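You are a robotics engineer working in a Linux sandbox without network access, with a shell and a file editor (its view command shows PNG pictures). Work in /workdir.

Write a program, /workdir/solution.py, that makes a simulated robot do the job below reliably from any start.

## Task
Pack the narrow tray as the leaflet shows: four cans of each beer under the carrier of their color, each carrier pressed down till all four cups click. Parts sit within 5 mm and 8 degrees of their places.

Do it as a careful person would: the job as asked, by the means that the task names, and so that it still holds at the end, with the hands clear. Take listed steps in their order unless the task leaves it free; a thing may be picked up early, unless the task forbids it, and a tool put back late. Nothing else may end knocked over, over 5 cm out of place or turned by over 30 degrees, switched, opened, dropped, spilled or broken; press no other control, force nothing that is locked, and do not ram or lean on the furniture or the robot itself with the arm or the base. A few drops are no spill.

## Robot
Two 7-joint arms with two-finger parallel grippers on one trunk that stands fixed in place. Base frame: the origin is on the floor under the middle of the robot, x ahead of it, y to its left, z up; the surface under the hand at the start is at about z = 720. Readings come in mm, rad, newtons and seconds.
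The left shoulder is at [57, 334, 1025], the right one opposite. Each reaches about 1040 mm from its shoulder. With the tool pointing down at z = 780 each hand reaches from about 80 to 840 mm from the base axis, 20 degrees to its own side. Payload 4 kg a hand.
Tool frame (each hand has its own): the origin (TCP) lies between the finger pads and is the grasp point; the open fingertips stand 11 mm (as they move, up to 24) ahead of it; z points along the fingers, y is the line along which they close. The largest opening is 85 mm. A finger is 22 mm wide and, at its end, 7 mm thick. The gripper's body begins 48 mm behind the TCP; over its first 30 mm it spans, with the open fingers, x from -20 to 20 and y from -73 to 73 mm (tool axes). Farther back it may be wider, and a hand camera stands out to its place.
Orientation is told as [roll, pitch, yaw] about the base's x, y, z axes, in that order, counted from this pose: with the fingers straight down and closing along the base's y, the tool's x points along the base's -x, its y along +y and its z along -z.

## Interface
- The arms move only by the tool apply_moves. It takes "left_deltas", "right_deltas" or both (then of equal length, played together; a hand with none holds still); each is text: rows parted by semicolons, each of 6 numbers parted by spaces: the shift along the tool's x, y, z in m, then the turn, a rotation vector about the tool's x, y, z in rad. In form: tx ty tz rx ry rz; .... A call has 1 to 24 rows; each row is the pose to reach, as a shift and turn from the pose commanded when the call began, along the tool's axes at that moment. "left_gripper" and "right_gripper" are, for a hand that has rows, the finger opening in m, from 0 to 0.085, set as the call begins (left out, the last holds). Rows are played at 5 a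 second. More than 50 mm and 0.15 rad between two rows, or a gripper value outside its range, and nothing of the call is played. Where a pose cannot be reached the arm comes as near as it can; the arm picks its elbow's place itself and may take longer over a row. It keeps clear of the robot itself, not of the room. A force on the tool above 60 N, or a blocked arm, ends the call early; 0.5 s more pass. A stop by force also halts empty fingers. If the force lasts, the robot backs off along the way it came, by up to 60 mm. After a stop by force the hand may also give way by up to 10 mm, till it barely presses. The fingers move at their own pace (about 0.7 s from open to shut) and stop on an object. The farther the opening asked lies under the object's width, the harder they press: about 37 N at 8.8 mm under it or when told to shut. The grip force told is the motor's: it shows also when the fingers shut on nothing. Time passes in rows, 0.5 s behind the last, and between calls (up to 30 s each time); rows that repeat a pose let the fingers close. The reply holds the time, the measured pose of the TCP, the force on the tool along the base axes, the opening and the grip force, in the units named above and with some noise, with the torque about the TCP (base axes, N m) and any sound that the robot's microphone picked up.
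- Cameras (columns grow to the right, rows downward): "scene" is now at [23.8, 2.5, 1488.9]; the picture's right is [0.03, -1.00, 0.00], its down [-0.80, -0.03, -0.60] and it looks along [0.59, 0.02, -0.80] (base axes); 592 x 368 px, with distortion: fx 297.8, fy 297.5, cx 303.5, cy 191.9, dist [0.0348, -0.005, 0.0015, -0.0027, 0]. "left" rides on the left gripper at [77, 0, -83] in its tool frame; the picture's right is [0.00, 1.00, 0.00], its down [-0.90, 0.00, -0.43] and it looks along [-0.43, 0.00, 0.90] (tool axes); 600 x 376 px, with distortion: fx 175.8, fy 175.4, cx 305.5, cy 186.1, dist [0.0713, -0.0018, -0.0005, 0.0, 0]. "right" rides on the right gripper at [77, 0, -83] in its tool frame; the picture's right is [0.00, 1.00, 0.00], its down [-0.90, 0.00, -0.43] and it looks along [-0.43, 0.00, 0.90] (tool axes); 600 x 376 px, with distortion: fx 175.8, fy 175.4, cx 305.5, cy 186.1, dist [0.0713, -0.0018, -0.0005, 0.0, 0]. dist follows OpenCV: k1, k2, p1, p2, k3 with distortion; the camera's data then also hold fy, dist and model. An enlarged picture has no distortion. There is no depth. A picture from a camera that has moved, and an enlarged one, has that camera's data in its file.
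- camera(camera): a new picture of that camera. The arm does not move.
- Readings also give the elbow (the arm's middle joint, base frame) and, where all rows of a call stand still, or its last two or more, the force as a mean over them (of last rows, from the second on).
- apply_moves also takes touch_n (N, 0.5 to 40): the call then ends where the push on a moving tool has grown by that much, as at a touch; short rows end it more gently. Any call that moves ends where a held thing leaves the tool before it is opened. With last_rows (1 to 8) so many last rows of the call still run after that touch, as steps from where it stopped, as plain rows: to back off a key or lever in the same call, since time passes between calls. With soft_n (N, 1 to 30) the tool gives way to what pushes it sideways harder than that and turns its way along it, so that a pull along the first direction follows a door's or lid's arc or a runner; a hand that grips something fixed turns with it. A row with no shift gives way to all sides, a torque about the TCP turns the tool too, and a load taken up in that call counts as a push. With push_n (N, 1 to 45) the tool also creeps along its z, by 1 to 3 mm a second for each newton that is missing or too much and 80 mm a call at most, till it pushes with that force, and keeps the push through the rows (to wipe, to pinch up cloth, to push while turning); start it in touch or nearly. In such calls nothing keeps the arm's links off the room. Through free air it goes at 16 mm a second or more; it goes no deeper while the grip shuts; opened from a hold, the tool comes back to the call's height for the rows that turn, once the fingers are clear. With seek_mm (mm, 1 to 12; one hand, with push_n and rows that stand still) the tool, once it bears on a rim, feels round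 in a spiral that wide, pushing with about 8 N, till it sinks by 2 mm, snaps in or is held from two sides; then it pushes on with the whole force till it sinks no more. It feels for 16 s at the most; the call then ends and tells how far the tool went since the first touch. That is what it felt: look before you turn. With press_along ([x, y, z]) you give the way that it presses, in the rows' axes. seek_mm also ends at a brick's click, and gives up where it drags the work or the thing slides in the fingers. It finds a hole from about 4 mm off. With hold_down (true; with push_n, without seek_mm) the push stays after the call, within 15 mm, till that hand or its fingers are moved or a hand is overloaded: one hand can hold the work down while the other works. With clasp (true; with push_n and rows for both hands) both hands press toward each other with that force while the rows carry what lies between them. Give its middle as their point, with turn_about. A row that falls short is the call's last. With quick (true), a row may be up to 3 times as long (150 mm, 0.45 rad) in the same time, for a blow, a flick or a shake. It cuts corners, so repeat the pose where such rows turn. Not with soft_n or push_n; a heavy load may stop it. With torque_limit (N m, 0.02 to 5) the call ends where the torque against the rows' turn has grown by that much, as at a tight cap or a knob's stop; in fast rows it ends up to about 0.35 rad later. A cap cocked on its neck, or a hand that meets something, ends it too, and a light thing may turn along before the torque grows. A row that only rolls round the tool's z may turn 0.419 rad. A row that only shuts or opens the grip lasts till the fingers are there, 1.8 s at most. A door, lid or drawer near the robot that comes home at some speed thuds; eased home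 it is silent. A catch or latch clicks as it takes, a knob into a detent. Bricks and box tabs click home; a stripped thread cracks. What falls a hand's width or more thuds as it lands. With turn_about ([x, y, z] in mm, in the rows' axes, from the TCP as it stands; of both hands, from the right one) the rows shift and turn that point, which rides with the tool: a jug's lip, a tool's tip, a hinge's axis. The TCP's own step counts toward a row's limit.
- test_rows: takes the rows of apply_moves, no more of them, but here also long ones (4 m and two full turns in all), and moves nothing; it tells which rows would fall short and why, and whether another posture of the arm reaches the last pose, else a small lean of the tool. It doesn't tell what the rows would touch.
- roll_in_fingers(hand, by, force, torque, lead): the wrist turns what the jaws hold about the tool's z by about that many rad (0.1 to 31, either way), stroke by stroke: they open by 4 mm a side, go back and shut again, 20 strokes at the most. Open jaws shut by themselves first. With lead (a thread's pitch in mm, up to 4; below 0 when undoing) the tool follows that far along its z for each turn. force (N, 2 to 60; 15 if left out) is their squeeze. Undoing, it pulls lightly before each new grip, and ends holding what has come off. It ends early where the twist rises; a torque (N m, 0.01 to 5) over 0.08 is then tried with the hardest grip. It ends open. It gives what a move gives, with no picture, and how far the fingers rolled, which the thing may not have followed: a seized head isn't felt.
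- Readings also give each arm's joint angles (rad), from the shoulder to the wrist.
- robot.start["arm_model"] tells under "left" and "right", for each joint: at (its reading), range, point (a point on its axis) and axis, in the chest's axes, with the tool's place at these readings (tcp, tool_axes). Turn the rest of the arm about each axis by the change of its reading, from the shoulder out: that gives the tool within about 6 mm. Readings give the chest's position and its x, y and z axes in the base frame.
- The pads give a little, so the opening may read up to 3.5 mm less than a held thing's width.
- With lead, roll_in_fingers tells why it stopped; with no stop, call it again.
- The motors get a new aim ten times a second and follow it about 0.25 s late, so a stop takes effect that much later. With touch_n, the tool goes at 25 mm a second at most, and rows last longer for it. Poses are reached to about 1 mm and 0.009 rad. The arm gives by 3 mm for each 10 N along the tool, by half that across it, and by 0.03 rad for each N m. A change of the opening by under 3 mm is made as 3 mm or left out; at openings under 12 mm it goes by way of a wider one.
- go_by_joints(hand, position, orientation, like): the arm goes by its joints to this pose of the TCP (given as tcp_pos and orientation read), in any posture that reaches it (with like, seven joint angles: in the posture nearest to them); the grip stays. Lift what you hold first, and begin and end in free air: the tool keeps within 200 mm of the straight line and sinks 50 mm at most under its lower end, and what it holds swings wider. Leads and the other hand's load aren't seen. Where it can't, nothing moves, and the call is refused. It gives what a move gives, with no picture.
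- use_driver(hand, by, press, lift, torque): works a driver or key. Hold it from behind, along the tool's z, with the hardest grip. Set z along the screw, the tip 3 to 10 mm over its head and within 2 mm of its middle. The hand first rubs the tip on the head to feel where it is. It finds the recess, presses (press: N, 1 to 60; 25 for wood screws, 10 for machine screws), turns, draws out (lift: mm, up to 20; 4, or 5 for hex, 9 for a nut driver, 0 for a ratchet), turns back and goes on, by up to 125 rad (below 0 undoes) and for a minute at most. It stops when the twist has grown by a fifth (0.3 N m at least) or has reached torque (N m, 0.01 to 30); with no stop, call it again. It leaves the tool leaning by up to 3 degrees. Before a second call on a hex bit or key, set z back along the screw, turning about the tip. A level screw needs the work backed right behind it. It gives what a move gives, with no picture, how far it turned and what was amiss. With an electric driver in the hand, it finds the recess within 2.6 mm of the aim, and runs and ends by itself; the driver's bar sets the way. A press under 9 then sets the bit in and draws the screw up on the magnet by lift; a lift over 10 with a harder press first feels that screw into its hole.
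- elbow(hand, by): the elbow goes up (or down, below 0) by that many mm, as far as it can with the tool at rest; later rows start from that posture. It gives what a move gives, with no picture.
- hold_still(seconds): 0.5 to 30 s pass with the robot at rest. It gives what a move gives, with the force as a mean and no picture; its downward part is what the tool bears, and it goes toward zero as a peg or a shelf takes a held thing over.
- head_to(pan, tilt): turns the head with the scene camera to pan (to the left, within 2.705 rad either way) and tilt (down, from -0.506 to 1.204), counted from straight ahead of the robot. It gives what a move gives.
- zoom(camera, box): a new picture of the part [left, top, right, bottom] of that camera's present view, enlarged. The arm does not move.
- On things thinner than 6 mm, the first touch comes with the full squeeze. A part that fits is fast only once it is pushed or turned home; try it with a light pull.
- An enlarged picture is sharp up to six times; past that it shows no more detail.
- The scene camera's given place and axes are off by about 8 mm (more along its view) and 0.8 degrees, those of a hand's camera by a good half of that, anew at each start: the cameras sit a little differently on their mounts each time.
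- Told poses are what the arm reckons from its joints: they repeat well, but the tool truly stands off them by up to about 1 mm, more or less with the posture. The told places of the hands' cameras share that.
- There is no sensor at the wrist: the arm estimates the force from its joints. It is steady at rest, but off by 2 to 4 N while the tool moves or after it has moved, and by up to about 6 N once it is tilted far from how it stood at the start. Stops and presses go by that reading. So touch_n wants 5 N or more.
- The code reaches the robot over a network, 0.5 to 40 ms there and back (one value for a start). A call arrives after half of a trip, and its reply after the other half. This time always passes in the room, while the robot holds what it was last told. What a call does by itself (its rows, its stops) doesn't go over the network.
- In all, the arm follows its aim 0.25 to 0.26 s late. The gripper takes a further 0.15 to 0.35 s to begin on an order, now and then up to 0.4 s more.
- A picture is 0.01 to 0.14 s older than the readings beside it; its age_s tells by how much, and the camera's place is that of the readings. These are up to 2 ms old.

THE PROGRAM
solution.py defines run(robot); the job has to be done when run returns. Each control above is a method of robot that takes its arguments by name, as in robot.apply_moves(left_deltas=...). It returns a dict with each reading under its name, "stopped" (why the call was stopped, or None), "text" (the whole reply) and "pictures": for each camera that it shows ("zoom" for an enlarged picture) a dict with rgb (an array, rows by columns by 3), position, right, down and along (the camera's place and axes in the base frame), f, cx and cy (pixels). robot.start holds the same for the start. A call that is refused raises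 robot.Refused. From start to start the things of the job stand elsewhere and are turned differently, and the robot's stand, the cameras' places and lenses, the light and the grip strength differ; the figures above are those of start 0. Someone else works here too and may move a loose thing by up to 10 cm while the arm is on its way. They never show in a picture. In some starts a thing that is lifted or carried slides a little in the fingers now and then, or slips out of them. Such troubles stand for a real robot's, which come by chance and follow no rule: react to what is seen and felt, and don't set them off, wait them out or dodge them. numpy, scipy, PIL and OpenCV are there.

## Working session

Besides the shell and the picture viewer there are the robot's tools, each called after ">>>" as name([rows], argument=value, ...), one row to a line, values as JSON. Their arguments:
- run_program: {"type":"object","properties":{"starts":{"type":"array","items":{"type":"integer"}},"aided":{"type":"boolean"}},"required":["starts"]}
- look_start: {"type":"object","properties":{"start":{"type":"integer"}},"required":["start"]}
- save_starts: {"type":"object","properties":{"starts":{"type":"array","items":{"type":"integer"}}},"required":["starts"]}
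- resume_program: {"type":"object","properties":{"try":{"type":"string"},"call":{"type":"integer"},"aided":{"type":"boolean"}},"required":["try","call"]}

Start 0 reads:
time_s: 0.0
left_tcp_pos: [549.1, 304.0, 986.4]
left_orientation: [0.0, 0.0, 0.002]
left_contact_force: [0.0, 0.0, 0.0]
left_ft_torque: [0.0, 0.0, 0.0]
left_grip_width: 85.1
left_grasp_force: 0.1
left_joint angles: [-0.59, 0.85, -1.351, 1.401, 0.826, 1.52, 2.429]
left_elbow: [313.9, 512.0, 1306.9]
right_tcp_pos: [429.8, -162.8, 1073.3]
right_orientation: [0.0, 0.0, 0.0]
right_contact_force: [0.0, 0.0, 0.0]
right_ft_torque: [0.0, 0.0, 0.0]
right_grip_width: 85.1
right_grasp_force: 0.1
right_joint angles: [-0.14, 0.316, -0.777, 1.487, 0.222, 1.428, 2.499]
right_elbow: [184.1, -355.0, 1426.2]
chest position: [-0.1, -0.1, 1024.8]
chest axes: [[1.0, 0.0, 0.0], [0.0, 1.0, 0.0], [0.0, 0.0, 1.0]]
head pan, tilt: [0.031, 0.934]
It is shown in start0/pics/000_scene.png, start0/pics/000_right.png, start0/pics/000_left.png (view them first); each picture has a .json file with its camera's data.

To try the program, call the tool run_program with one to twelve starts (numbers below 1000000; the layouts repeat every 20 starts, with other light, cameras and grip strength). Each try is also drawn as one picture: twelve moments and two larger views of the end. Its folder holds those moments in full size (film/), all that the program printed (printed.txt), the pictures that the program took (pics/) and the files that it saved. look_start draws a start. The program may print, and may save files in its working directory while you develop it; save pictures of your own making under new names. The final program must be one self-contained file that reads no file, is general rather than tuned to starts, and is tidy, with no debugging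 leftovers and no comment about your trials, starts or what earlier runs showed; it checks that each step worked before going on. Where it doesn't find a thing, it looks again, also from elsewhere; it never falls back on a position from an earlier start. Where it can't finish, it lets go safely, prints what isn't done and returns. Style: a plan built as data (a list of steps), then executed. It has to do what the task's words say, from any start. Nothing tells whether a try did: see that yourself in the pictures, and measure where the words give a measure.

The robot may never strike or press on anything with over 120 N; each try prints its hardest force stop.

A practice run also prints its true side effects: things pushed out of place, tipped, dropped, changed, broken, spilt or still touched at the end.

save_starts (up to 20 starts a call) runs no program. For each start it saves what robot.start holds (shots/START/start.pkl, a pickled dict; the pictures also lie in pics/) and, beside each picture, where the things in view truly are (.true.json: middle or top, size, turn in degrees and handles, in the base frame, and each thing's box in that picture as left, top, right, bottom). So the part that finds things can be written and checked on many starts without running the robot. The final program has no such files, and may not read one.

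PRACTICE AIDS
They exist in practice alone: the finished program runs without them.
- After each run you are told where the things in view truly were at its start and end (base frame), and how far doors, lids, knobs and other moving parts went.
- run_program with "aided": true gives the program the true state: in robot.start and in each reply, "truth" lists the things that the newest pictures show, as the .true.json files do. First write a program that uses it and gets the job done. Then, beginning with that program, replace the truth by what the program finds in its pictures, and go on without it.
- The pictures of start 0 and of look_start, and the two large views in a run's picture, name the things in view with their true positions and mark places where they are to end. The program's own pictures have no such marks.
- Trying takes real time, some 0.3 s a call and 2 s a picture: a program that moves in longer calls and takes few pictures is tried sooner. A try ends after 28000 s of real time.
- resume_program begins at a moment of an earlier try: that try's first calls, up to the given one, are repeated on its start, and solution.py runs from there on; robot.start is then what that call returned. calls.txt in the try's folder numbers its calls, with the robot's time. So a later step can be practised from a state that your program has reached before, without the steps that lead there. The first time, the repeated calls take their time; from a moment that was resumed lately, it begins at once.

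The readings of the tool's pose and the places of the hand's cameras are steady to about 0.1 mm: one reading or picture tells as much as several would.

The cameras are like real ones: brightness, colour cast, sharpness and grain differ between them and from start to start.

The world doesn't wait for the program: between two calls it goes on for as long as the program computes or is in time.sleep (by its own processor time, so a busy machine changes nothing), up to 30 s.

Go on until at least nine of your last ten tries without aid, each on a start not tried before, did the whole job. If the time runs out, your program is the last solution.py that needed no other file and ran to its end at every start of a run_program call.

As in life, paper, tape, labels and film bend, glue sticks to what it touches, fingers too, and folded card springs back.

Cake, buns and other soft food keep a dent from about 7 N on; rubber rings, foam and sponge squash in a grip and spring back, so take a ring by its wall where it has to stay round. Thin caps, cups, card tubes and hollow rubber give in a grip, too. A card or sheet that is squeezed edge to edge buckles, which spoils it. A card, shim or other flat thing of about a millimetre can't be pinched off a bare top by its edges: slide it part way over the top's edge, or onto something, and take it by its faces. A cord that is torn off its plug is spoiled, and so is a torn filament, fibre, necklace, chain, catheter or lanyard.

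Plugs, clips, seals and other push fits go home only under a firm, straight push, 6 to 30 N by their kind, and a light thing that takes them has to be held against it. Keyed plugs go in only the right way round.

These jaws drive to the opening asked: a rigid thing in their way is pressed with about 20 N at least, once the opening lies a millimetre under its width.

```bash
cd /workdir; ls -laR . | head -50; cat start0/pics/*.json; nproc; python3 -c "import cv2, scipy, numpy; print(cv2.__version__, scipy.__version__, numpy.__version__)"; python3 --version
```

```text
.:
total 16
drwxr-xr-x  4 agent agent 4096 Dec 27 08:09 .
drwxr-xr-x 22 root  root  4096 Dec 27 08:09 ..
drwxr-xr-x  2 agent agent 4096 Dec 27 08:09 pics
drwxr-xr-x  3 agent agent 4096 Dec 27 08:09 start0

./pics:
total 8
drwxr-xr-x 2 agent agent 4096 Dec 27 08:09 .
drwxr-xr-x 4 agent agent 4096 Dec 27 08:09 ..

./start0:
total 12
drwxr-xr-x 3 agent agent 4096 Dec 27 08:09 .
drwxr-xr-x 4 agent agent 4096 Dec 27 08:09 ..
drwxr-xr-x 2 agent agent 4096 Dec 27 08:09 pics

./start0/pics:
total 976
drwxr-xr-x 2 agent agent   4096 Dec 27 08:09 .
drwxr-xr-x 3 agent agent   4096 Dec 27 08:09 ..
-rw-r--r-- 1 agent agent    270 Jan  1  1970 000_left.json
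-rw-r--r-- 1 agent agent 338719 Jan  1  1970 000_left.png
-rw-r--r-- 1 agent agent    267 Jan  1  1970 000_right.json
-rw-r--r-- 1 agent agent 271639 Jan  1  1970 000_right.png
-rw-r--r-- 1 agent agent    270 Jan  1  1970 000_scene.json
-rw-r--r-- 1 agent agent 361199 Jan  1  1970 000_scene.png
{"position": [472.5, 304.1, 1068.3], "right": [-0.0023, 1.0, -0.0003], "down": [0.9022, 0.0023, 0.4313], "along": [0.4313, 0.0007, -0.9022], "f": 175.8, "cx": 305.5, "cy": 186.1, "fy": 175.4, "dist": [0.0713, -0.0018, -0.0005, 0.0, 0], "model": "radial", "age_s": 0.026}{"position": [352.6, -163.1, 1156.9], "right": [0.0002, 1.0, 0.0002], "down": [0.9024, -0.0002, 0.4308], "along": [0.4308, 0.0, -0.9024], "f": 175.8, "cx": 305.5, "cy": 186.1, "fy": 175.4, "dist": [0.0713, -0.0018, -0.0005, 0.0, 0], "model": "radial", "age_s": 0.035}{"position": [23.8, 2.5, 1488.9], "right": [0.0315, -0.9995, 0.0], "down": [-0.8031, -0.0253, -0.5953], "along": [0.595, 0.0188, -0.8035], "f": 297.8, "cx": 303.5, "cy": 191.9, "fy": 297.5, "dist": [0.0348, -0.005, 0.0015, -0.0027, 0], "model": "radial", "age_s": 0.045}2
4.12.0 1.16.1 2.3.5
Python 3.13.15
```

View /workdir/start0/pics/000_scene.png

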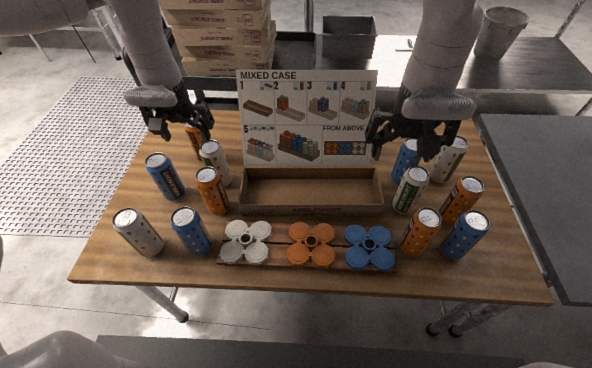

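View /workdir/start0/pics/000_right.png

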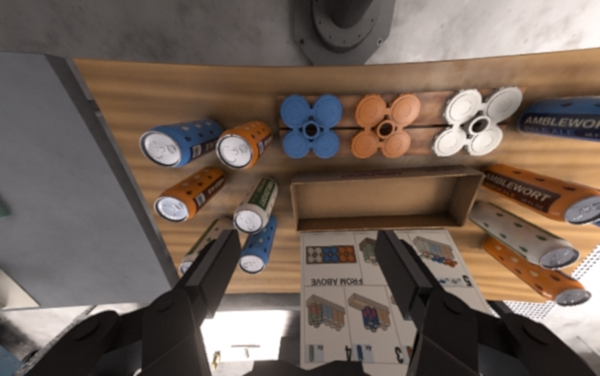

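View /workdir/start0/pics/000_left.png

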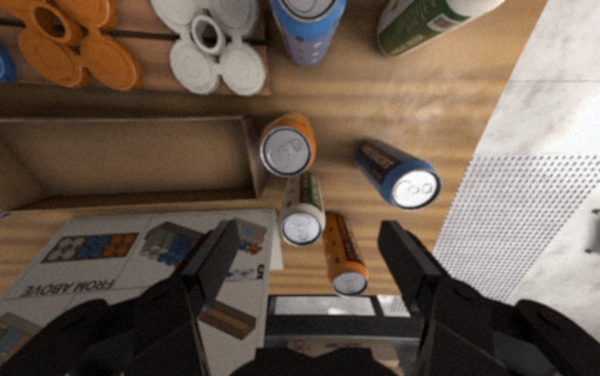

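>>> look_start(start=0)

```text
time_s: 0.0
left_tcp_pos: [549.1, 304.0, 986.4]
left_orientation: [0.0, 0.0, 0.002]
left_contact_force: [0.0, 0.0, 0.0]
left_ft_torque: [0.0, 0.0, 0.0]
left_grip_width: 85.1
left_grasp_force: 0.1
left_joint angles: [-0.59, 0.85, -1.351, 1.401, 0.826, 1.52, 2.429]
left_elbow: [313.9, 512.0, 1306.9]
right_tcp_pos: [429.8, -162.8, 1073.3]
right_orientation: [0.0, 0.0, 0.0]
right_contact_force: [0.0, 0.0, 0.0]
right_ft_torque: [0.0, 0.0, 0.0]
right_grip_width: 85.1
right_grasp_force: 0.1
right_joint angles: [-0.14, 0.316, -0.777, 1.487, 0.222, 1.428, 2.499]
right_elbow: [184.1, -355.0, 1426.2]
chest position: [-0.1, -0.1, 1024.8]
chest axes: [[1.0, 0.0, 0.0], [0.0, 1.0, 0.0], [0.0, 0.0, 1.0]]
head pan, tilt: [0.031, 0.934]
pictures: runs/001_start0/pics/000_scene.png, runs/001_start0/pics/000_right.png, runs/001_start0/pics/000_left.png
```

>>> save_starts(starts=[0,1,2,3,4,5,6,7])

```text
shots/0: start.pkl, 
shots/1: start.pkl, 
shots/2: start.pkl, 
shots/3: start.pkl, 
shots/4: start.pkl, 
shots/5: start.pkl, 
shots/6: start.pkl, 
shots/7: start.pkl, 
```

```bash
cd /workdir; ls -R shots/0 runs; cat shots/0/pics/*scene.true.json; echo; python3 -c "
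import pickle
d=pickle.load(open('shots/0/start.pkl','rb'))
for k,v in d.items():
    if k!='pictures': print(k, ':', v)
print({k:{kk:(vv if kk!='rgb' else vv.shape) for kk,vv in v.items()} for k,v in d['pictures'].items()})
"
```

```text
runs:
001_start0

runs/001_start0:
pics

runs/001_start0/pics:
000_left.json
000_left.png
000_right.json
000_right.png
000_scene.json
000_scene.png

shots/0:
pics
start.pkl

shots/0/pics:
000_left.json
000_left.png
000_right.json
000_right.png
000_scene.json
000_scene.png

stopped : None
text : time_s: 0.0
left_tcp_pos: [549.1, 304.0, 986.4]
left_orientation: [0.0, 0.0, 0.002]
left_contact_force: [0.0, 0.0, 0.0]
left_ft_torque: [0.0, 0.0, 0.0]
left_grip_width: 85.1
left_grasp_force: 0.1
left_joint angles: [-0.59, 0.85, -1.351, 1.401, 0.826, 1.52, 2.429]
left_elbow: [313.9, 512.0, 1306.9]
right_tcp_pos: [429.8, -162.8, 1073.3]
right_orientation: [0.0, 0.0, 0.0]
right_contact_force: [0.0, 0.0, 0.0]
right_ft_torque: [0.0, 0.0, 0.0]
right_grip_width: 85.1
right_grasp_force: 0.1
right_joint angles: [-0.14, 0.316, -0.777, 1.487, 0.222, 1.428, 2.499]
right_elbow: [184.1, -355.0, 1426.2]
chest position: [-0.1, -0.1, 1024.8]
chest axes: [[1.0, 0.0, 0.0], [0.0, 1.0, 0.0], [0.0, 0.0, 1.0]]
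head pan, tilt: [0.031, 0.934]
time_s : 0.0
left_tcp_pos : [549.1, 304.0, 986.4]
left_orientation : [0.0, 0.0, 0.002]
left_contact_force : [0.0, 0.0, 0.0]
left_ft_torque : [0.0, 0.0, 0.0]
left_grip_width : 85.1
left_grasp_force : 0.1
left_joint angles : [-0.59, 0.85, -1.351, 1.401, 0.826, 1.52, 2.429]
left_elbow : [313.9, 512.0, 1306.9]
right_tcp_pos : [429.8, -162.8, 1073.3]
right_orientation : [0.0, 0.0, 0.0]
right_contact_force : [0.0, 0.0, 0.0]
right_ft_torque : [0.0, 0.0, 0.0]
right_grip_width : 85.1
right_grasp_force : 0.1
right_joint angles : [-0.14, 0.316, -0.777, 1.487, 0.222, 1.428, 2.499]
right_elbow : [184.1, -355.0, 1426.2]
chest position : [-0.1, -0.1, 1024.8]
chest axes : [[1.0, 0.0, 0.0], [0.0, 1.0, 0.0], [0.0, 0.0, 1.0]]
head pan, tilt : [0.031, 0.934]
arm_model : {'left': {'at': [-0.58975, 0.84998, -1.35123, 1.40202, 0.82484, 1.52018, 2.43002], 'range': [[-3.05433, 3.05433], [-2.19911, 2.19911], [-3.05433, 3.05433], [0.03491, 2.53073], [-3.05433, 3.05433], [-2.04204, 2.04204], [-3.05433, 3.05433]], 'point': [[60.0, 330.0, -128.4], [57.0, 334.5, 0.0], [184.8, 427.7, 138.8], [313.5, 512.1, 282.4], [468.9, 373.1, 276.5], [549.0, 304.1, 271.2], [549.0, 304.0, 103.7]], 'axis': [[0.0, 0.0, -1.0], [-0.5562, 0.8311, 0.0], [0.6244, 0.4179, 0.6599], [0.4141, 0.5393, -0.7333], [0.7578, -0.6505, -0.0504], [0.6514, 0.7588, 0.0003], [0.0003, 0.0002, -1.0]], 'slides': [False, False, False, False, False, False, False], 'tcp': [549.0, 304.0, -38.3], 'tool_axes': [[-1.0, -0.0022, -0.0003], [-0.0022, 1.0, 0.0002], [0.0003, 0.0002, -1.0]]}, 'right': {'at': [-0.1398, 0.3166, -0.7758, 1.48737, 0.22166, 1.42785, 2.49861], 'range': [[-3.05433, 3.05433], [-2.19911, 2.19911], [-3.05433, 3.05433], [0.03491, 2.53073], [-3.05433, 3.05433], [-2.04204, 2.04204], [-3.05433, 3.05433]],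 'point': [[60.0, -330.0, -128.4], [59.3, -335.3, 0.0], [123.2, -350.8, 199.9], [184.5, -354.8, 401.2], [346.1, -226.1, 373.0], [429.9, -163.1, 357.9], [429.8, -162.9, 190.4]], 'axis': [[0.0, 0.0, 1.0], [0.1394, 0.9902, 0.0], [-0.3083, 0.0434, -0.9503], [-0.5595, 0.7996, 0.218], [-0.7924, -0.5932, 0.1423], [-0.5993, 0.8006, 0.0004], [0.0001, -0.0005, 1.0]], 'slides': [False, False, False, False, False, False, False], 'tcp': [429.8, -162.8, 48.4], 'tool_axes': [[-1.0, 0.0005, 0.0001], [0.0005, 1.0, 0.0005], [-0.0001, 0.0005, -1.0]]}}
{'scene': {'position': array([  23.8,    2.5, 1488.9]), 'right': array([ 0.0315, -0.9995,  0.    ]), 'down': array([-0.8031, -0.0253, -0.5953]), 'along': array([ 0.595 ,  0.0188, -0.8035]), 'f': 297.8, 'cx': 303.5, 'cy': 191.9, 'fy': 297.5, 'dist': array([ 0.0348, -0.005 ,  0.0015, -0.0027,  0.    ]), 'model': 'radial', 'age_s': 0.045, 'rgb': (368, 592, 3)}, 'right': {'position': array([ 352.6, -163.1, 1156.9]), 'right': array([2.e-04, 1.e+00, 2.e-04]), 'down': array([ 9.024e-01, -2.000e-04,  4.308e-01]), 'along': array([ 0.4308,  0.    , -0.9024]), 'f': 175.8, 'cx': 305.5, 'cy': 186.1, 'fy': 175.4, 'dist': array([ 0.0713, -0.0018, -0.0005,  0.    ,  0.    ]), 'model': 'radial', 'age_s': 0.035, 'rgb': (376, 600, 3)}, 'left': {'position': array([ 472.5,  304.1, 1068.3]), 'right': array([-2.3e-03,  1.0e+00, -3.0e-04]), 'down': array([0.9022, 0.0023, 0.4313]), 'along': array([ 4.313e-01,  7.000e-04, -9.022e-01]), 'f': 175.8, 'cx': 305.5, 'cy': 186.1, 'fy': 175.4, 'dist': array([ 0.0713, -0.0018, -0.0005,  0.    ,  0.    ]), 'model': 'radial', 'age_s': 0.026, 'rgb': (376, 600, 3)}}cat: 'shots/0/pics/*scene.true.json': No such file or directory
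```

View /workdir/runs/001_start0/pics/000_scene.png

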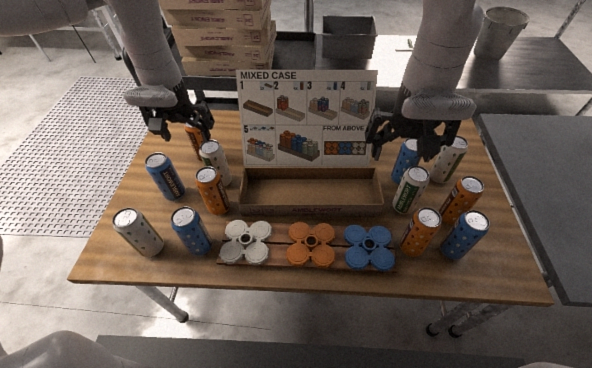

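```bash
cd /workdir; find . -name "*true*"; cat > solution.py <<'E'
import numpy as np, pickle
def run(robot):
    print([k for k in robot.start], robot.start.get('truth'))
    print([a for a in dir(robot) if not a.startswith('_')])
    r=robot.zoom(camera='scene', box=[225,60,390,175]); print(r['text']); print({k:v for k,v in r['pictures']['zoom'].items() if k!='rgb'}, r['pictures']['zoom']['rgb'].shape)
    r=robot.zoom(camera='scene', box=[232,65,312,125])
    r=robot.zoom(camera='scene', box=[302,65,382,125])
    r=robot.zoom(camera='scene', box=[232,118,312,172])
    r=robot.zoom(camera='scene', box=[302,118,382,172])
    r=robot.zoom(camera='scene', box=[210,160,410,285])
    r=robot.zoom(camera='right', box=[270,80,370,170])
    print(r.get('truth'))
E
python3 -c "
from PIL import Image
ims=[Image.open(f'shots/{i}/pics/000_scene.png') for i in range(8)]
W=Image.new('RGB',(592*2,368*4))
for i,m in enumerate(ims): W.paste(m,((i%2)*592,(i//2)*368))
W.save('/tmp/m.png')"
```

```text
(no output)
```

>>> run_program(starts=[0], aided=true)

```text
start 0: the program ran to its end; ended at 0 s after 7 calls; force stops 0; side effects: none; picture: runs/003_start0/film.png
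truly, at the start (base frame, mm): 
truly, at the end (base frame, mm): 
['stopped', 'text', 'time_s', 'left_tcp_pos', 'left_orientation', 'left_contact_force', 'left_ft_torque', 'left_grip_width', 'left_grasp_force', 'left_joint angles', 'left_elbow', 'right_tcp_pos', 'right_orientation', 'right_contact_force', 'right_ft_torque', 'right_grip_width', 'right_grasp_force', 'right_joint angles', 'right_elbow', 'chest position', 'chest axes', 'head pan, tilt', 'truth', 'pictures', 'arm_model'] []
['Refused', 'start']
3.26 times; it has an f, cx and cy of its own
{'position': array([  23.9,    2.5, 1488.9]), 'right': array([ 0.0315, -0.9995,  0.    ]), 'down': array([-0.8031, -0.0253, -0.5953]), 'along': array([ 0.595 ,  0.0188, -0.8035]), 'f': 970.4, 'cx': 282.4, 'cy': 428.0, 'age_s': 0.041} (373, 592, 3)
[]
```

View /tmp/m.png

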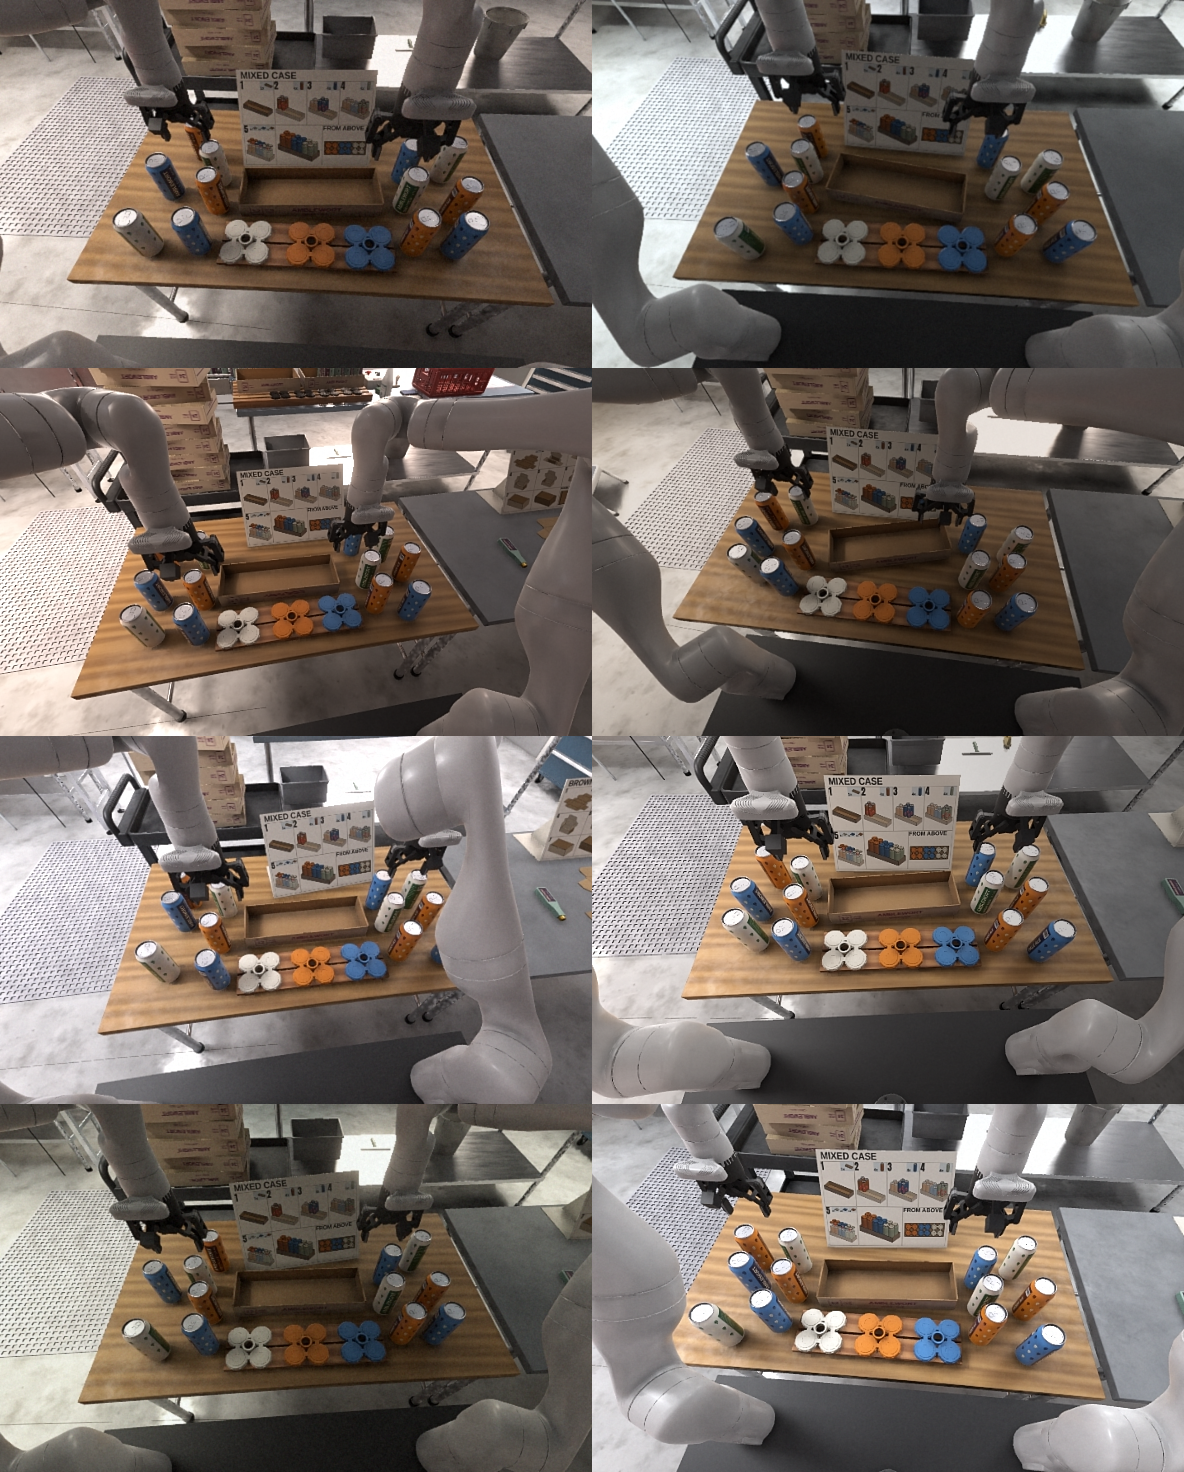

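```bash
cd /workdir; ls -R runs/003_start0; cat runs/003_start0/calls.txt
```

```text
runs/003_start0:
calls.txt
film
film.png
pics
printed.txt
solution.py

runs/003_start0/film:
00_0s.png
01_0s.png
02_0s.png
03_0s.png
04_0s.png
05_0s.png
06_0s.png
07_0s.png
08_0s.png
09_0s.png
10_0s.png
11_0s.png

runs/003_start0/pics:
000_left.json
000_left.png
000_right.json
000_right.png
000_scene.json
000_scene.png
001_zoom.json
001_zoom.png
002_zoom.json
002_zoom.png
003_zoom.json
003_zoom.png
004_zoom.json
004_zoom.png
005_zoom.json
005_zoom.png
006_zoom.json
006_zoom.png
007_zoom.json
007_zoom.png
1 0.0 s zoom
2 0.1 s zoom
3 0.1 s zoom
4 0.1 s zoom
5 0.1 s zoom
6 0.1 s zoom
7 0.2 s zoom
```

```bash
cd /workdir; cat > mont.py <<'E'
import sys
from PIL import Image
out=sys.argv[1]; n=int(sys.argv[2]); sc=float(sys.argv[3]); fs=sys.argv[4:]
ims=[Image.open(f).convert('RGB') for f in fs]
ims=[m.resize((int(m.width*sc),int(m.height*sc)),Image.LANCZOS) for m in ims]
w=max(m.width for m in ims);h=max(m.height for m in ims)
W=Image.new('RGB',(w*n,h*((len(ims)+n-1)//n)))
for i,m in enumerate(ims): W.paste(m,((i%n)*w,(i//n)*h))
W.save(out)
E
python3 mont.py /tmp/m.png 2 1.3 runs/003_start0/pics/00[2-7]_zoom.png
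```

```text
(no output)
```

View /tmp/m.png

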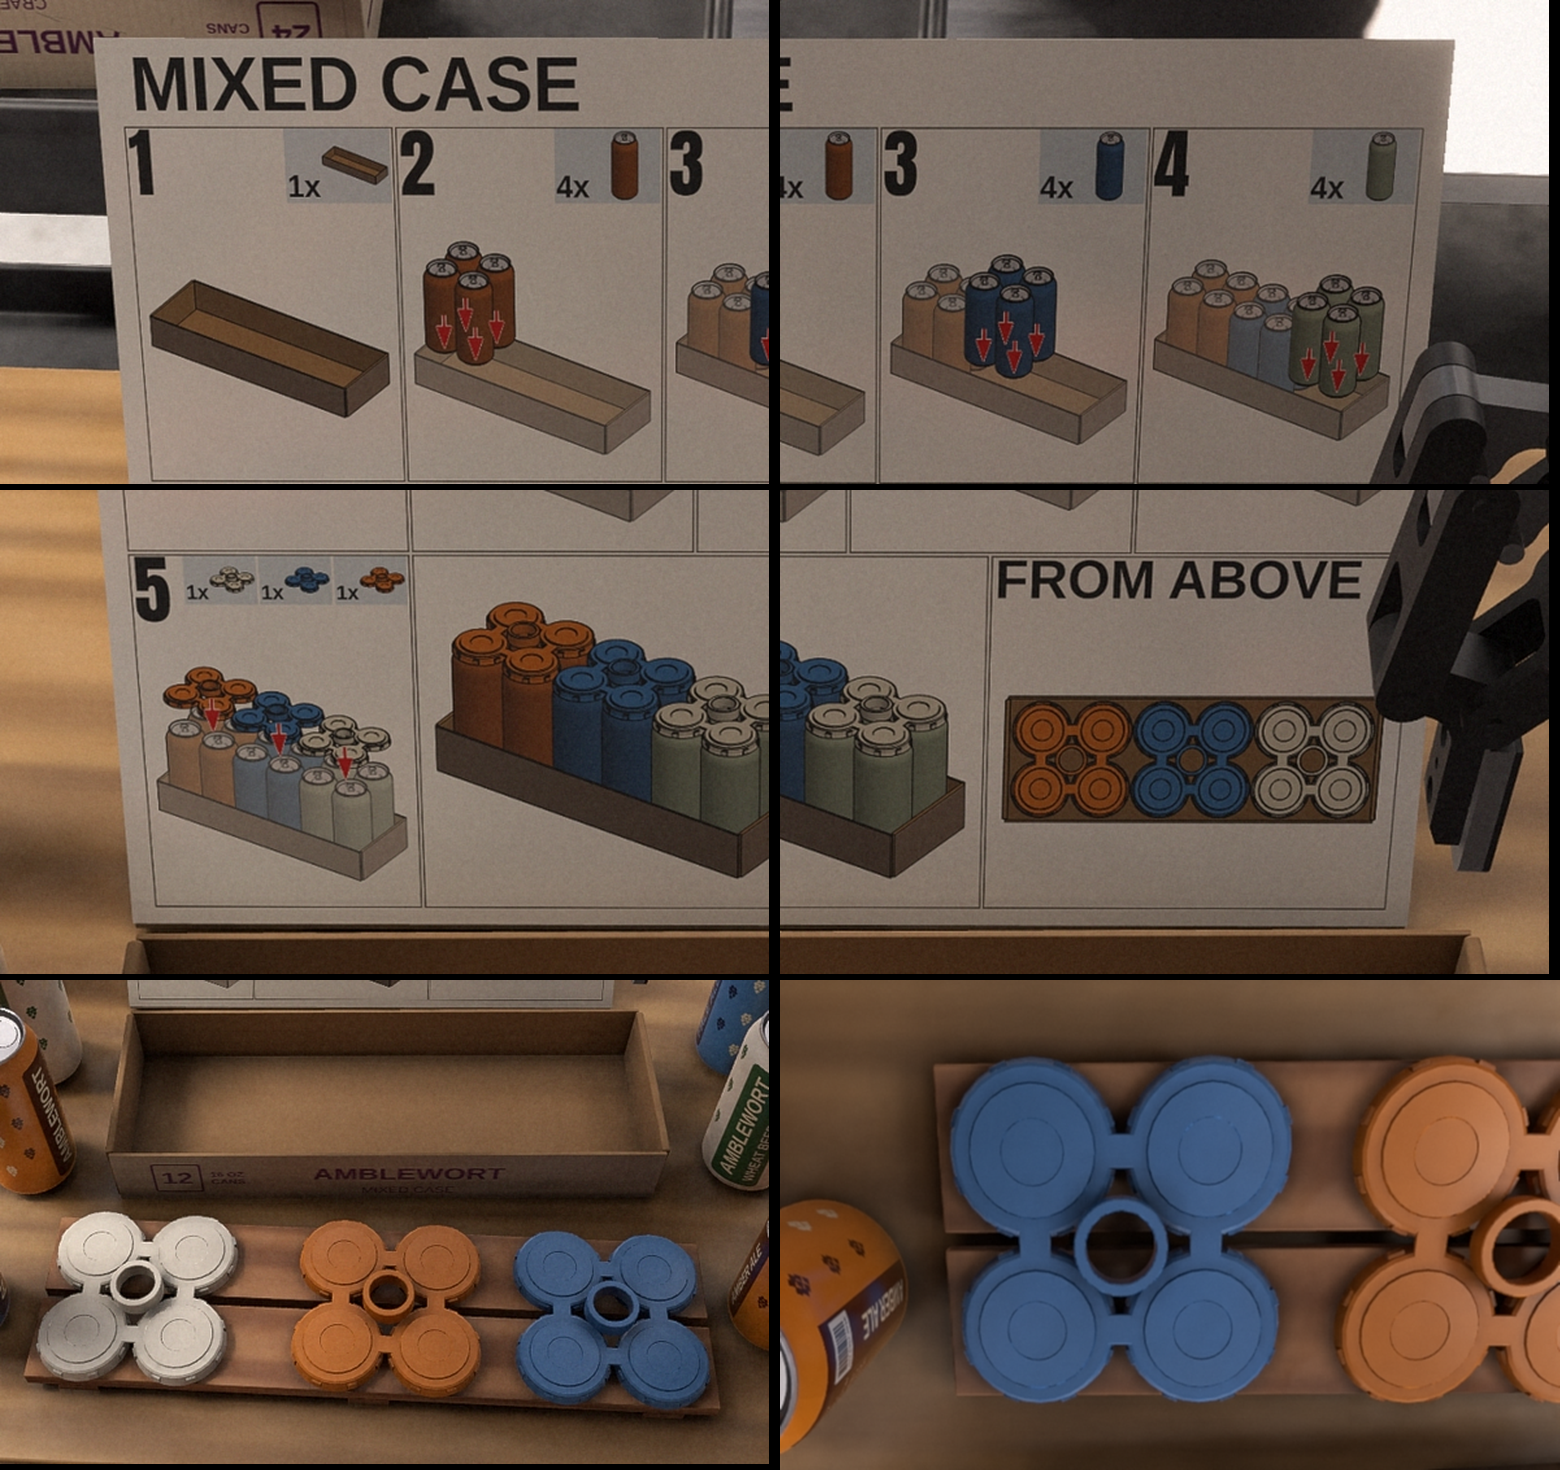

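View /workdir/runs/003_start0/film.png

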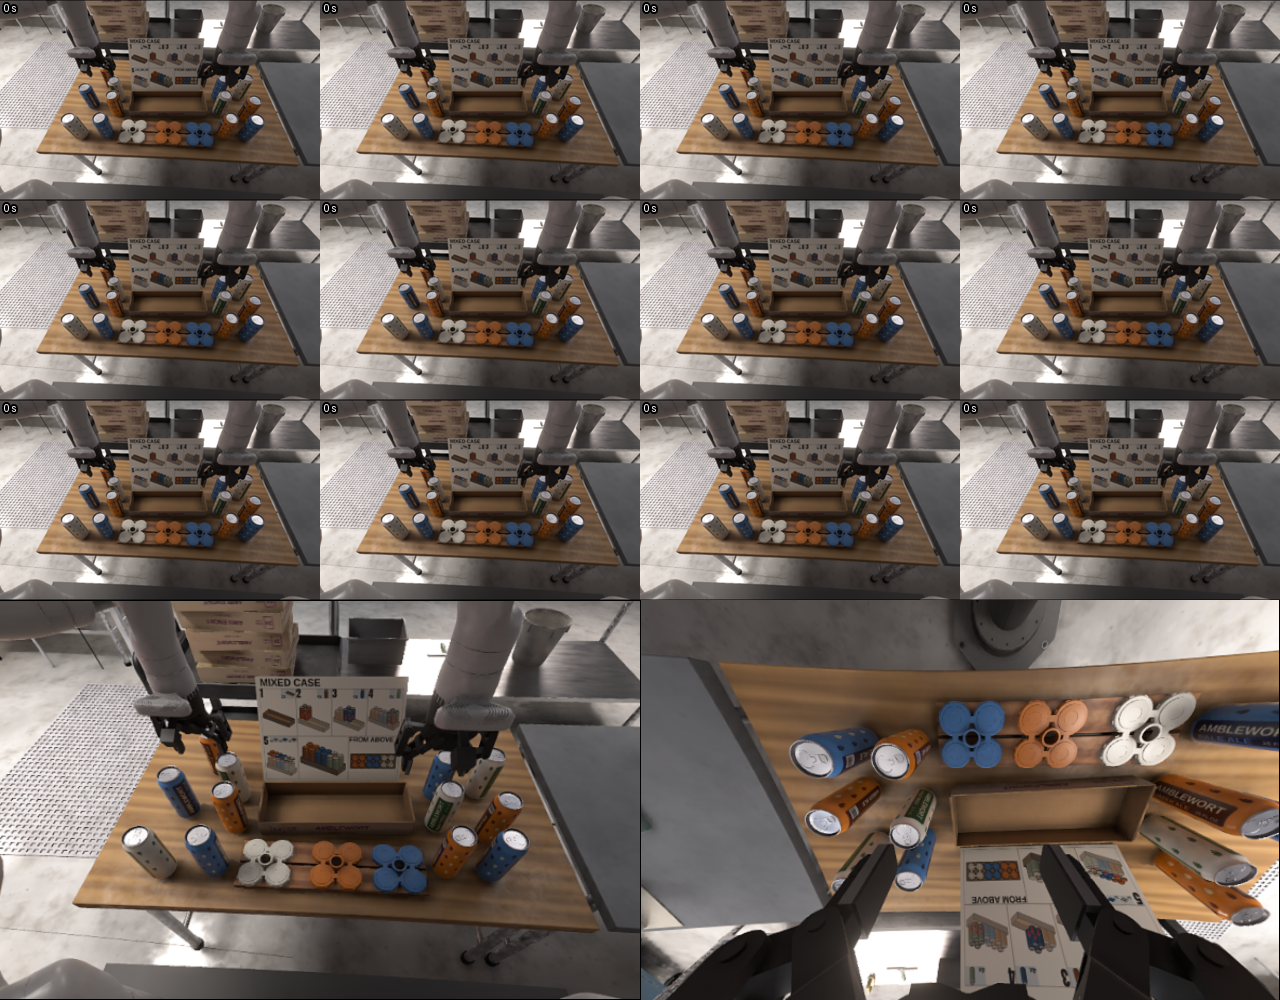

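```bash
mkdir -p /workdir/dev && cd /workdir/dev; cat > lib0.py <<'E'
import numpy as np, cv2, math
from scipy.spatial.transform import Rotation as Rot
R0=np.diag([-1.,1.,-1.])
def rot(yaw=0,tilt=0):
    return Rot.from_euler('z',yaw).as_matrix()@Rot.from_euler('y',-tilt).as_matrix()@R0
class Arms:
    def __init__(s,robot):
        s.r=robot; s.last=robot.start
    def pose(s,h):
        return np.array(s.last[h+'_tcp_pos'],float), Rot.from_euler('xyz',s.last[h+'_orientation']).as_matrix()@R0
    def rows(s,h,way,step=45,turn=0.14,hold=0):
        p0,Q0=s.pose(h); p,Q=p0,Q0; out=[]
        for (p1,Q1) in way:
            p1=np.array(p1,float); w=Rot.from_matrix(Q.T@Q1).as_rotvec()
            n=max(1,int(math.ceil(max(np.linalg.norm(p1-p)/step,np.linalg.norm(w)/turn))))
            for i in range(1,n+1):
                pp=p+(p1-p)*i/n; QQ=Q@Rot.from_rotvec(w*i/n).as_matrix()
                out.append(np.r_[Q0.T@(pp-p0)/1000,Rot.from_matrix(Q0.T@QQ).as_rotvec()])
            p,Q=p1,Q1
        out+= [out[-1]]*hold
        return '; '.join(' '.join('%.5f'%v for v in r) for r in out)
    def go(s,h,*way,grip=None,step=45,hold=1,verbose=False,**kw):
        a={h+'_deltas':s.rows(h,way,step=step,hold=hold)}
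        if grip is not None: a[h+'_gripper']=grip/1000
        r=s.r.apply_moves(**a,**kw); s.last=r
        p,Q=s.pose(h)
        print(h,'t',r['time_s'],'p',p,'err',np.round(p-np.array(way[-1][0]),1),np.round(Rot.from_matrix(Q@way[-1][1].T).as_rotvec(),3),'F',r[h+'_contact_force'],'w',r[h+'_grip_width'],r[h+'_grasp_force'],'q',r[h+'_joint angles'],r['stopped'],list(r.get('pictures',{})))
        if verbose: print(r['text'])
        return r
E
cat > e1.py <<'E'
def run(robot):
    A=Arms(robot); d=math.radians
    A.go('left',([450,420,1080],rot()),verbose=True)
    A.go('right',([450,-400,1080],rot()))
    r=robot.camera(camera='scene'); print(r['text'], list(r))
    for box in ([90,110,260,280],[215,150,405,285],[370,120,520,280],[225,60,390,175]):
        robot.zoom(camera='scene',box=box)
    for h,sg in (('right',-1),('left',1)):
        for p,yaw,tilt in (([520,sg*340,1050],0,0),([520,sg*340,960],0,0),([520,sg*340,1000],sg*90,0),([480,sg*340,1000],sg*150,0),([500,sg*300,1050],sg*60,0),([520,sg*250,1050],-sg*20,0),([520,sg*100,1000],-sg*20,0),([520,0,1000],0,0),([520,0,900],0,0),([400,0,900],0,0),([400,sg*100,980],-sg*45,0),([450,sg*400,1080],0,0)):
            A.go(h,(p,rot(d(yaw),d(tilt))))
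            robot.camera(camera=h)
            robot.zoom(camera=h,box=[150,20,450,230])
E
cat lib0.py e1.py > ../solution.py
```

```text
(no output)
```

>>> run_program(starts=[0], aided=true)

```text
start 0: the program ran to its end; ended at 52 s after 79 calls; force stops 0; side effects: none; picture: runs/004_start0/film.png
truly, at the start (base frame, mm): 
truly, at the end (base frame, mm): 
 -2.2, -0.4] w 85.1 0.0 q [0.325, 0.649, -0.717, 1.625, 0.483, 1.047, 1.955] None []
right t 25.4 p [400.6 -99.6 980.2] err [0.6 0.4 0.2] [ 0.001  0.001 -0.001] F [1.4, 0.4, 0.9] w 85.1 0.1 q [-0.113, 0.518, -1.063, 1.684, 0.476, 1.227, 2.864] None []
right t 27.7 p [ 449.4 -400.6 1080.4] err [-0.6 -0.6  0.4] [0.002 0.    0.002] F [0.0, 0.6, 2.8] w 85.1 0.2 q [-1.014, 0.471, -1.3, 1.491, 0.452, 1.522, 2.866] None []
left t 29.2 p [ 520.1  340.1 1050.4] err [0.1 0.1 0.4] [0.    0.    0.002] F [-0.7, 0.8, 0.2] w 85.1 0.1 q [-0.716, 0.749, -1.429, 1.361, 0.742, 1.63, 2.531] None []
left t 30.6 p [519.3 340.6 959.8] err [-0.7  0.6 -0.2] [ 0.002  0.002 -0.004] F [-1.1, -1.1, 0.9] w 85.1 0.0 q [-0.731, 0.846, -1.375, 1.562, 0.836, 1.433, 2.442] None []
left t 33.7 p [520.5 339.8 999.9] err [ 0.5 -0.2 -0.1] [0.    0.    0.005] F [-0.6, -0.4, -0.3] w 85.1 0.1 q [-0.621, 0.593, -1.009, 1.482, 0.506, 1.346, 1.143] None []
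left t 36.1 p [480.2 340.  999.9] err [ 0.2  0.  -0.1] [-0.001 -0.002  0.   ] F [-0.6, 0.5, -0.6] w 85.1 0.1 q [-0.567, 0.412, -0.773, 1.621, 0.302, 1.23, 0.258] None []
left t 39.2 p [ 499.6  300.4 1049.7] err [-0.4  0.4 -0.3] [ 0.    -0.004 -0.009] F [-0.5, -0.7, -0.6] w 85.1 0.0 q [-0.632, 0.571, -1.194, 1.435, 0.529, 1.484, 1.555] None []
left t 42.1 p [ 520.4  249.8 1050. ] err [ 0.4 -0.2  0. ] [-0.001  0.003  0.003] F [-0.9, -1.2, -0.3] w 85.1 0.1 q [-0.506, 0.792, -1.471, 1.333, 0.791, 1.669, 2.66] None []
left t 43.7 p [ 519.3   99.4 1000. ] err [-0.7 -0.6  0. ] [0.001 0.003 0.005] F [-0.3, 1.2, -1.2] w 85.1 0.1 q [-0.12, 0.88, -1.347, 1.274, 0.848, 1.595, 2.403] None []
left t 45.0 p [5.1950e+02 5.0000e-01 1.0003e+03] err [-0.5  0.5  0.3] [-0.002 -0.003 -0.003] F [-1.0, -1.5, -0.1] w 85.1 0.0 q [0.169, 0.902, -1.185, 1.058, 0.817, 1.614, 2.035] None []
left t 46.4 p [5.206e+02 4.000e-01 9.000e+02] err [0.6 0.4 0. ] [ 0.     0.    -0.001] F [0.6, -1.2, -0.6] w 85.1 0.0 q [0.136, 1.007, -1.141, 1.241, 0.892, 1.412, 1.95] None []
left t 47.8 p [4.003e+02 2.000e-01 9.007e+02] err [0.3 0.2 0.7] [-0.    -0.001 -0.001] F [1.5, -0.7, -2.2] w 85.1 0.0 q [0.124, 0.871, -1.199, 1.611, 0.846, 1.264, 1.663] None []
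left t 49.7 p [399.7  99.7 979.1] err [-0.3 -0.3 -0.9] [ 0.001  0.005 -0.002] F [2.1, -0.1, -1.4] w 85.1 0.1 q [-0.225, 0.848, -1.567, 1.682, 0.846, 1.494, 2.501] None []
left t 52.1 p [ 448.3  400.  1080.8] err [-1.7  0.   0.8] [ 0.    -0.002  0.004] F [0.8, -2.8, -1.2] w 85.1 0.0 q [-1.03, 0.75, -1.719, 1.494, 0.752, 1.728, 2.541] None []
```

```bash
cd /workdir; head -45 runs/004_start0/printed.txt | cut -c1-220; ls runs/004_start0/pics/*.png | xargs -n1 basename | tr '\n' ' '; python3 mont.py /tmp/m.png 3 0.9 $(ls runs/004_start0/pics/*_right.png | tail -12)
```

```text
left t 1.5 p [ 449.7  419.8 1079.7] err [-0.3 -0.2 -0.3] [ 0.    -0.002  0.004] F [0.6, 0.5, -1.0] w 85.1 0.1 q [-1.079, 0.684, -1.614, 1.48, 0.688, 1.665, 2.67] None []
time_s: 1.5
left_tcp_pos: [449.7, 419.8, 1079.7]
left_orientation: [0.0, -0.002, 0.004]
left_contact_force: [0.6, 0.5, -1.0]
left_ft_torque: [-0.05, 0.23, -0.03]
left_grip_width: 85.1
left_grasp_force: 0.1
left_joint angles: [-1.079, 0.684, -1.614, 1.48, 0.688, 1.665, 2.67]
left_elbow: [172.9, 566.0, 1355.0]
right_tcp_pos: [429.8, -162.6, 1073.3]
right_orientation: [0.0, 0.0, 0.0]
right_contact_force: [0.5, -0.3, 0.4]
right_ft_torque: [0.02, 0.03, -0.01]
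right_grip_width: 85.1
right_grasp_force: 0.0
right_joint angles: [-0.14, 0.316, -0.777, 1.487, 0.222, 1.428, 2.498]
right_elbow: [184.9, -355.0, 1426.0]
left joints allow a turn about the tool's z of: [0.698, -6.283]
chest position: [-0.1, -0.1, 1024.8]
chest axes: [[1.0, 0.0001, 0.0], [-0.0001, 1.0, 0.0], [0.0, 0.0, 1.0]]
head pan, tilt: [0.031, 0.934]
right t 3.5 p [ 449.2 -400.4 1079.9] err [-0.8 -0.4 -0.1] [0.002 0.    0.   ] F [-0.8, -0.2, 0.3] w 85.1 0.0 q [-0.853, 0.323, -0.927, 1.497, 0.257, 1.45, 3.063] None []
taken ['stopped', 'text', 'taken', 'truth', 'pictures']
right t 4.9 p [ 521.  -339.7 1049.8] err [ 1.   0.3 -0.2] [0.    0.002 0.   ] F [0.3, 0.4, -1.4] w 85.1 0.0 q [-0.546, 0.503, -0.869, 1.363, 0.379, 1.449, 2.836] None []
right t 6.1 p [ 519.3 -340.6  960.1] err [-0.7 -0.6  0.1] [0. 0. 0.] F [-0.2, -0.7, -0.2] w 85.1 0.0 q [-0.545, 0.572, -0.829, 1.567, 0.442, 1.201, 2.773] None []
right t 9.2 p [ 520.9 -339.8  999.8] err [ 0.9  0.2 -0.2] [-0.     0.002  0.002] F [0.9, -0.2, -0.5] w 85.1 0.1 q [-0.323, 0.443, -0.452, 1.491, 0.199, 1.255, 1.419] None []
right t 11.6 p [ 479.4 -339.7 1000.6] err [-0.6  0.3  0.6] [-0.002 -0.005 -0.   ] F [0.7, -1.5, 0.7] w 85.1 0.2 q [-0.199, 0.318, -0.234, 1.639, 0.08, 1.19, 0.471] None []
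right t 14.7 p [ 500.1 -299.8 1049.1] err [ 0.1  0.2 -0.9] [ 0.001 -0.002 -0.004] F [0.7, -1.4, -1.2] w 85.1 0.0 q [-0.316, 0.377, -0.559, 1.443, 0.199, 1.377, 1.841] None []
right t 17.7 p [ 519.8 -250.3 1050.1] err [-0.2 -0.3  0.1] [ 0.003  0.003 -0.   ] F [-0.2, -1.4, 0.4] w 85.1 0.1 q [-0.361, 0.529, -0.904, 1.34, 0.407, 1.464, 2.974] None []
right t 19.2 p [ 519.8 -100.   999.7] err [-0.2  0.  -0.3] [-0.003 -0.003 -0.   ] F [-0.1, -1.4, -0.4] w 85.1 0.1 q [0.021, 0.66, -0.84, 1.286, 0.483, 1.398, 2.658] None []
right t 20.7 p [5.194e+02 5.000e-01 9.997e+02] err [-0.6  0.5 -0.3] [-0.     0.004  0.001] F [0.8, -1.0, 0.4] w 85.1 0.0 q [0.304, 0.752, -0.714, 1.056, 0.464, 1.482, 2.229] None []
right t 22.1 p [ 5.209e+02 -6.000e-01  9.001e+02] err [ 0.9 -0.6  0.1] [-0.     0.004  0.001] F [0.7, -1.4, 0.8] w 85.1 0.0 q [0.284, 0.834, -0.681, 1.246, 0.513, 1.236, 2.175] None []
right t 23.4 p [ 3.997e+02 -1.000e-01  8.992e+02] err [-0.3 -0.1 -0.8] [ 0.    -0.007  0.   ] F [0.5, -2.2, -0.4] w 85.1 0.0 q [0.325, 0.649, -0.717, 1.625, 0.483, 1.047, 1.955] None []
right t 25.4 p [400.6 -99.6 980.2] err [0.6 0.4 0.2] [ 0.001  0.001 -0.001] F [1.4, 0.4, 0.9] w 85.1 0.1 q [-0.113, 0.518, -1.063, 1.684, 0.476, 1.227, 2.864] None []
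right t 27.7 p [ 449.4 -400.6 1080.4] err [-0.6 -0.6  0.4] [0.002 0.    0.002] F [0.0, 0.6, 2.8] w 85.1 0.2 q [-1.014, 0.471, -1.3, 1.491, 0.452, 1.522, 2.866] None []
left t 29.2 p [ 520.1  340.1 1050.4] err [0.1 0.1 0.4] [0.    0.    0.002] F [-0.7, 0.8, 0.2] w 85.1 0.1 q [-0.716, 0.749, -1.429, 1.361, 0.742, 1.63, 2.531] None []
left t 30.6 p [519.3 340.6 959.8] err [-0.7  0.6 -0.2] [ 0.002  0.002 -0.004] F [-1.1, -1.1, 0.9] w 85.1 0.0 q [-0.731, 0.846, -1.375, 1.562, 0.836, 1.433, 2.442] None []
left t 33.7 p [520.5 339.8 999.9] err [ 0.5 -0.2 -0.1] [0.    0.    0.005] F [-0.6, -0.4, -0.3] w 85.1 0.1 q [-0.621, 0.593, -1.009, 1.482, 0.506, 1.346, 1.143] None []
left t 36.1 p [480.2 340.  999.9] err [ 0.2  0.  -0.1] [-0.001 -0.002  0.   ] F [-0.6, 0.5, -0.6] w 85.1 0.1 q [-0.567, 0.412, -0.773, 1.621, 0.302, 1.23, 0.258] None []
left t 39.2 p [ 499.6  300.4 1049.7] err [-0.4  0.4 -0.3] [ 0.    -0.004 -0.009] F [-0.5, -0.7, -0.6] w 85.1 0.0 q [-0.632, 0.571, -1.194, 1.435, 0.529, 1.484, 1.555] None []
left t 42.1 p [ 520.4  249.8 1050. ] err [ 0.4 -0.2  0. ] [-0.001  0.003  0.003] F [-0.9, -1.2, -0.3] w 85.1 0.1 q [-0.506, 0.792, -1.471, 1.333, 0.791, 1.669, 2.66] None []
left t 43.7 p [ 519.3   99.4 1000. ] err [-0.7 -0.6  0. ] [0.001 0.003 0.005] F [-0.3, 1.2, -1.2] w 85.1 0.1 q [-0.12, 0.88, -1.347, 1.274, 0.848, 1.595, 2.403] None []
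left t 45.0 p [5.1950e+02 5.0000e-01 1.0003e+03] err [-0.5  0.5  0.3] [-0.002 -0.003 -0.003] F [-1.0, -1.5, -0.1] w 85.1 0.0 q [0.169, 0.902, -1.185, 1.058, 0.817, 1.614, 2.035] None []
left t 46.4 p [5.206e+02 4.000e-01 9.000e+02] err [0.6 0.4 0. ] [ 0.     0.    -0.001] F [0.6, -1.2, -0.6] w 85.1 0.0 q [0.136, 1.007, -1.141, 1.241, 0.892, 1.412, 1.95] None []
000_left.png 000_right.png 000_scene.png 003_scene.png 004_zoom.png 005_zoom.png 006_zoom.png 007_zoom.png 009_right.png 010_zoom.png 012_right.png 013_zoom.png 016_right.png 017_zoom.png 019_right.png 020_zoom.png 023_right.png 024_zoom.png 026_right.png 027_zoom.png 029_right.png 030_zoom.png 033_right.png 034_zoom.png 036_right.png 037_zoom.png 039_right.png 040_zoom.png 042_right.png 043_zoom.png 046_right.png 047_zoom.png 049_left.png 050_zoom.png 052_left.png 053_zoom.png 056_left.png 057_zoom.png 059_left.png 060_zoom.png 063_left.png 064_zoom.png 066_left.png 067_zoom.png 069_left.png 070_zoom.png 073_left.png 074_zoom.png 076_left.png 077_zoom.png 079_left.png 080_zoom.png 082_left.png 083_zoom.png 086_left.png 087_zoom.png 
```

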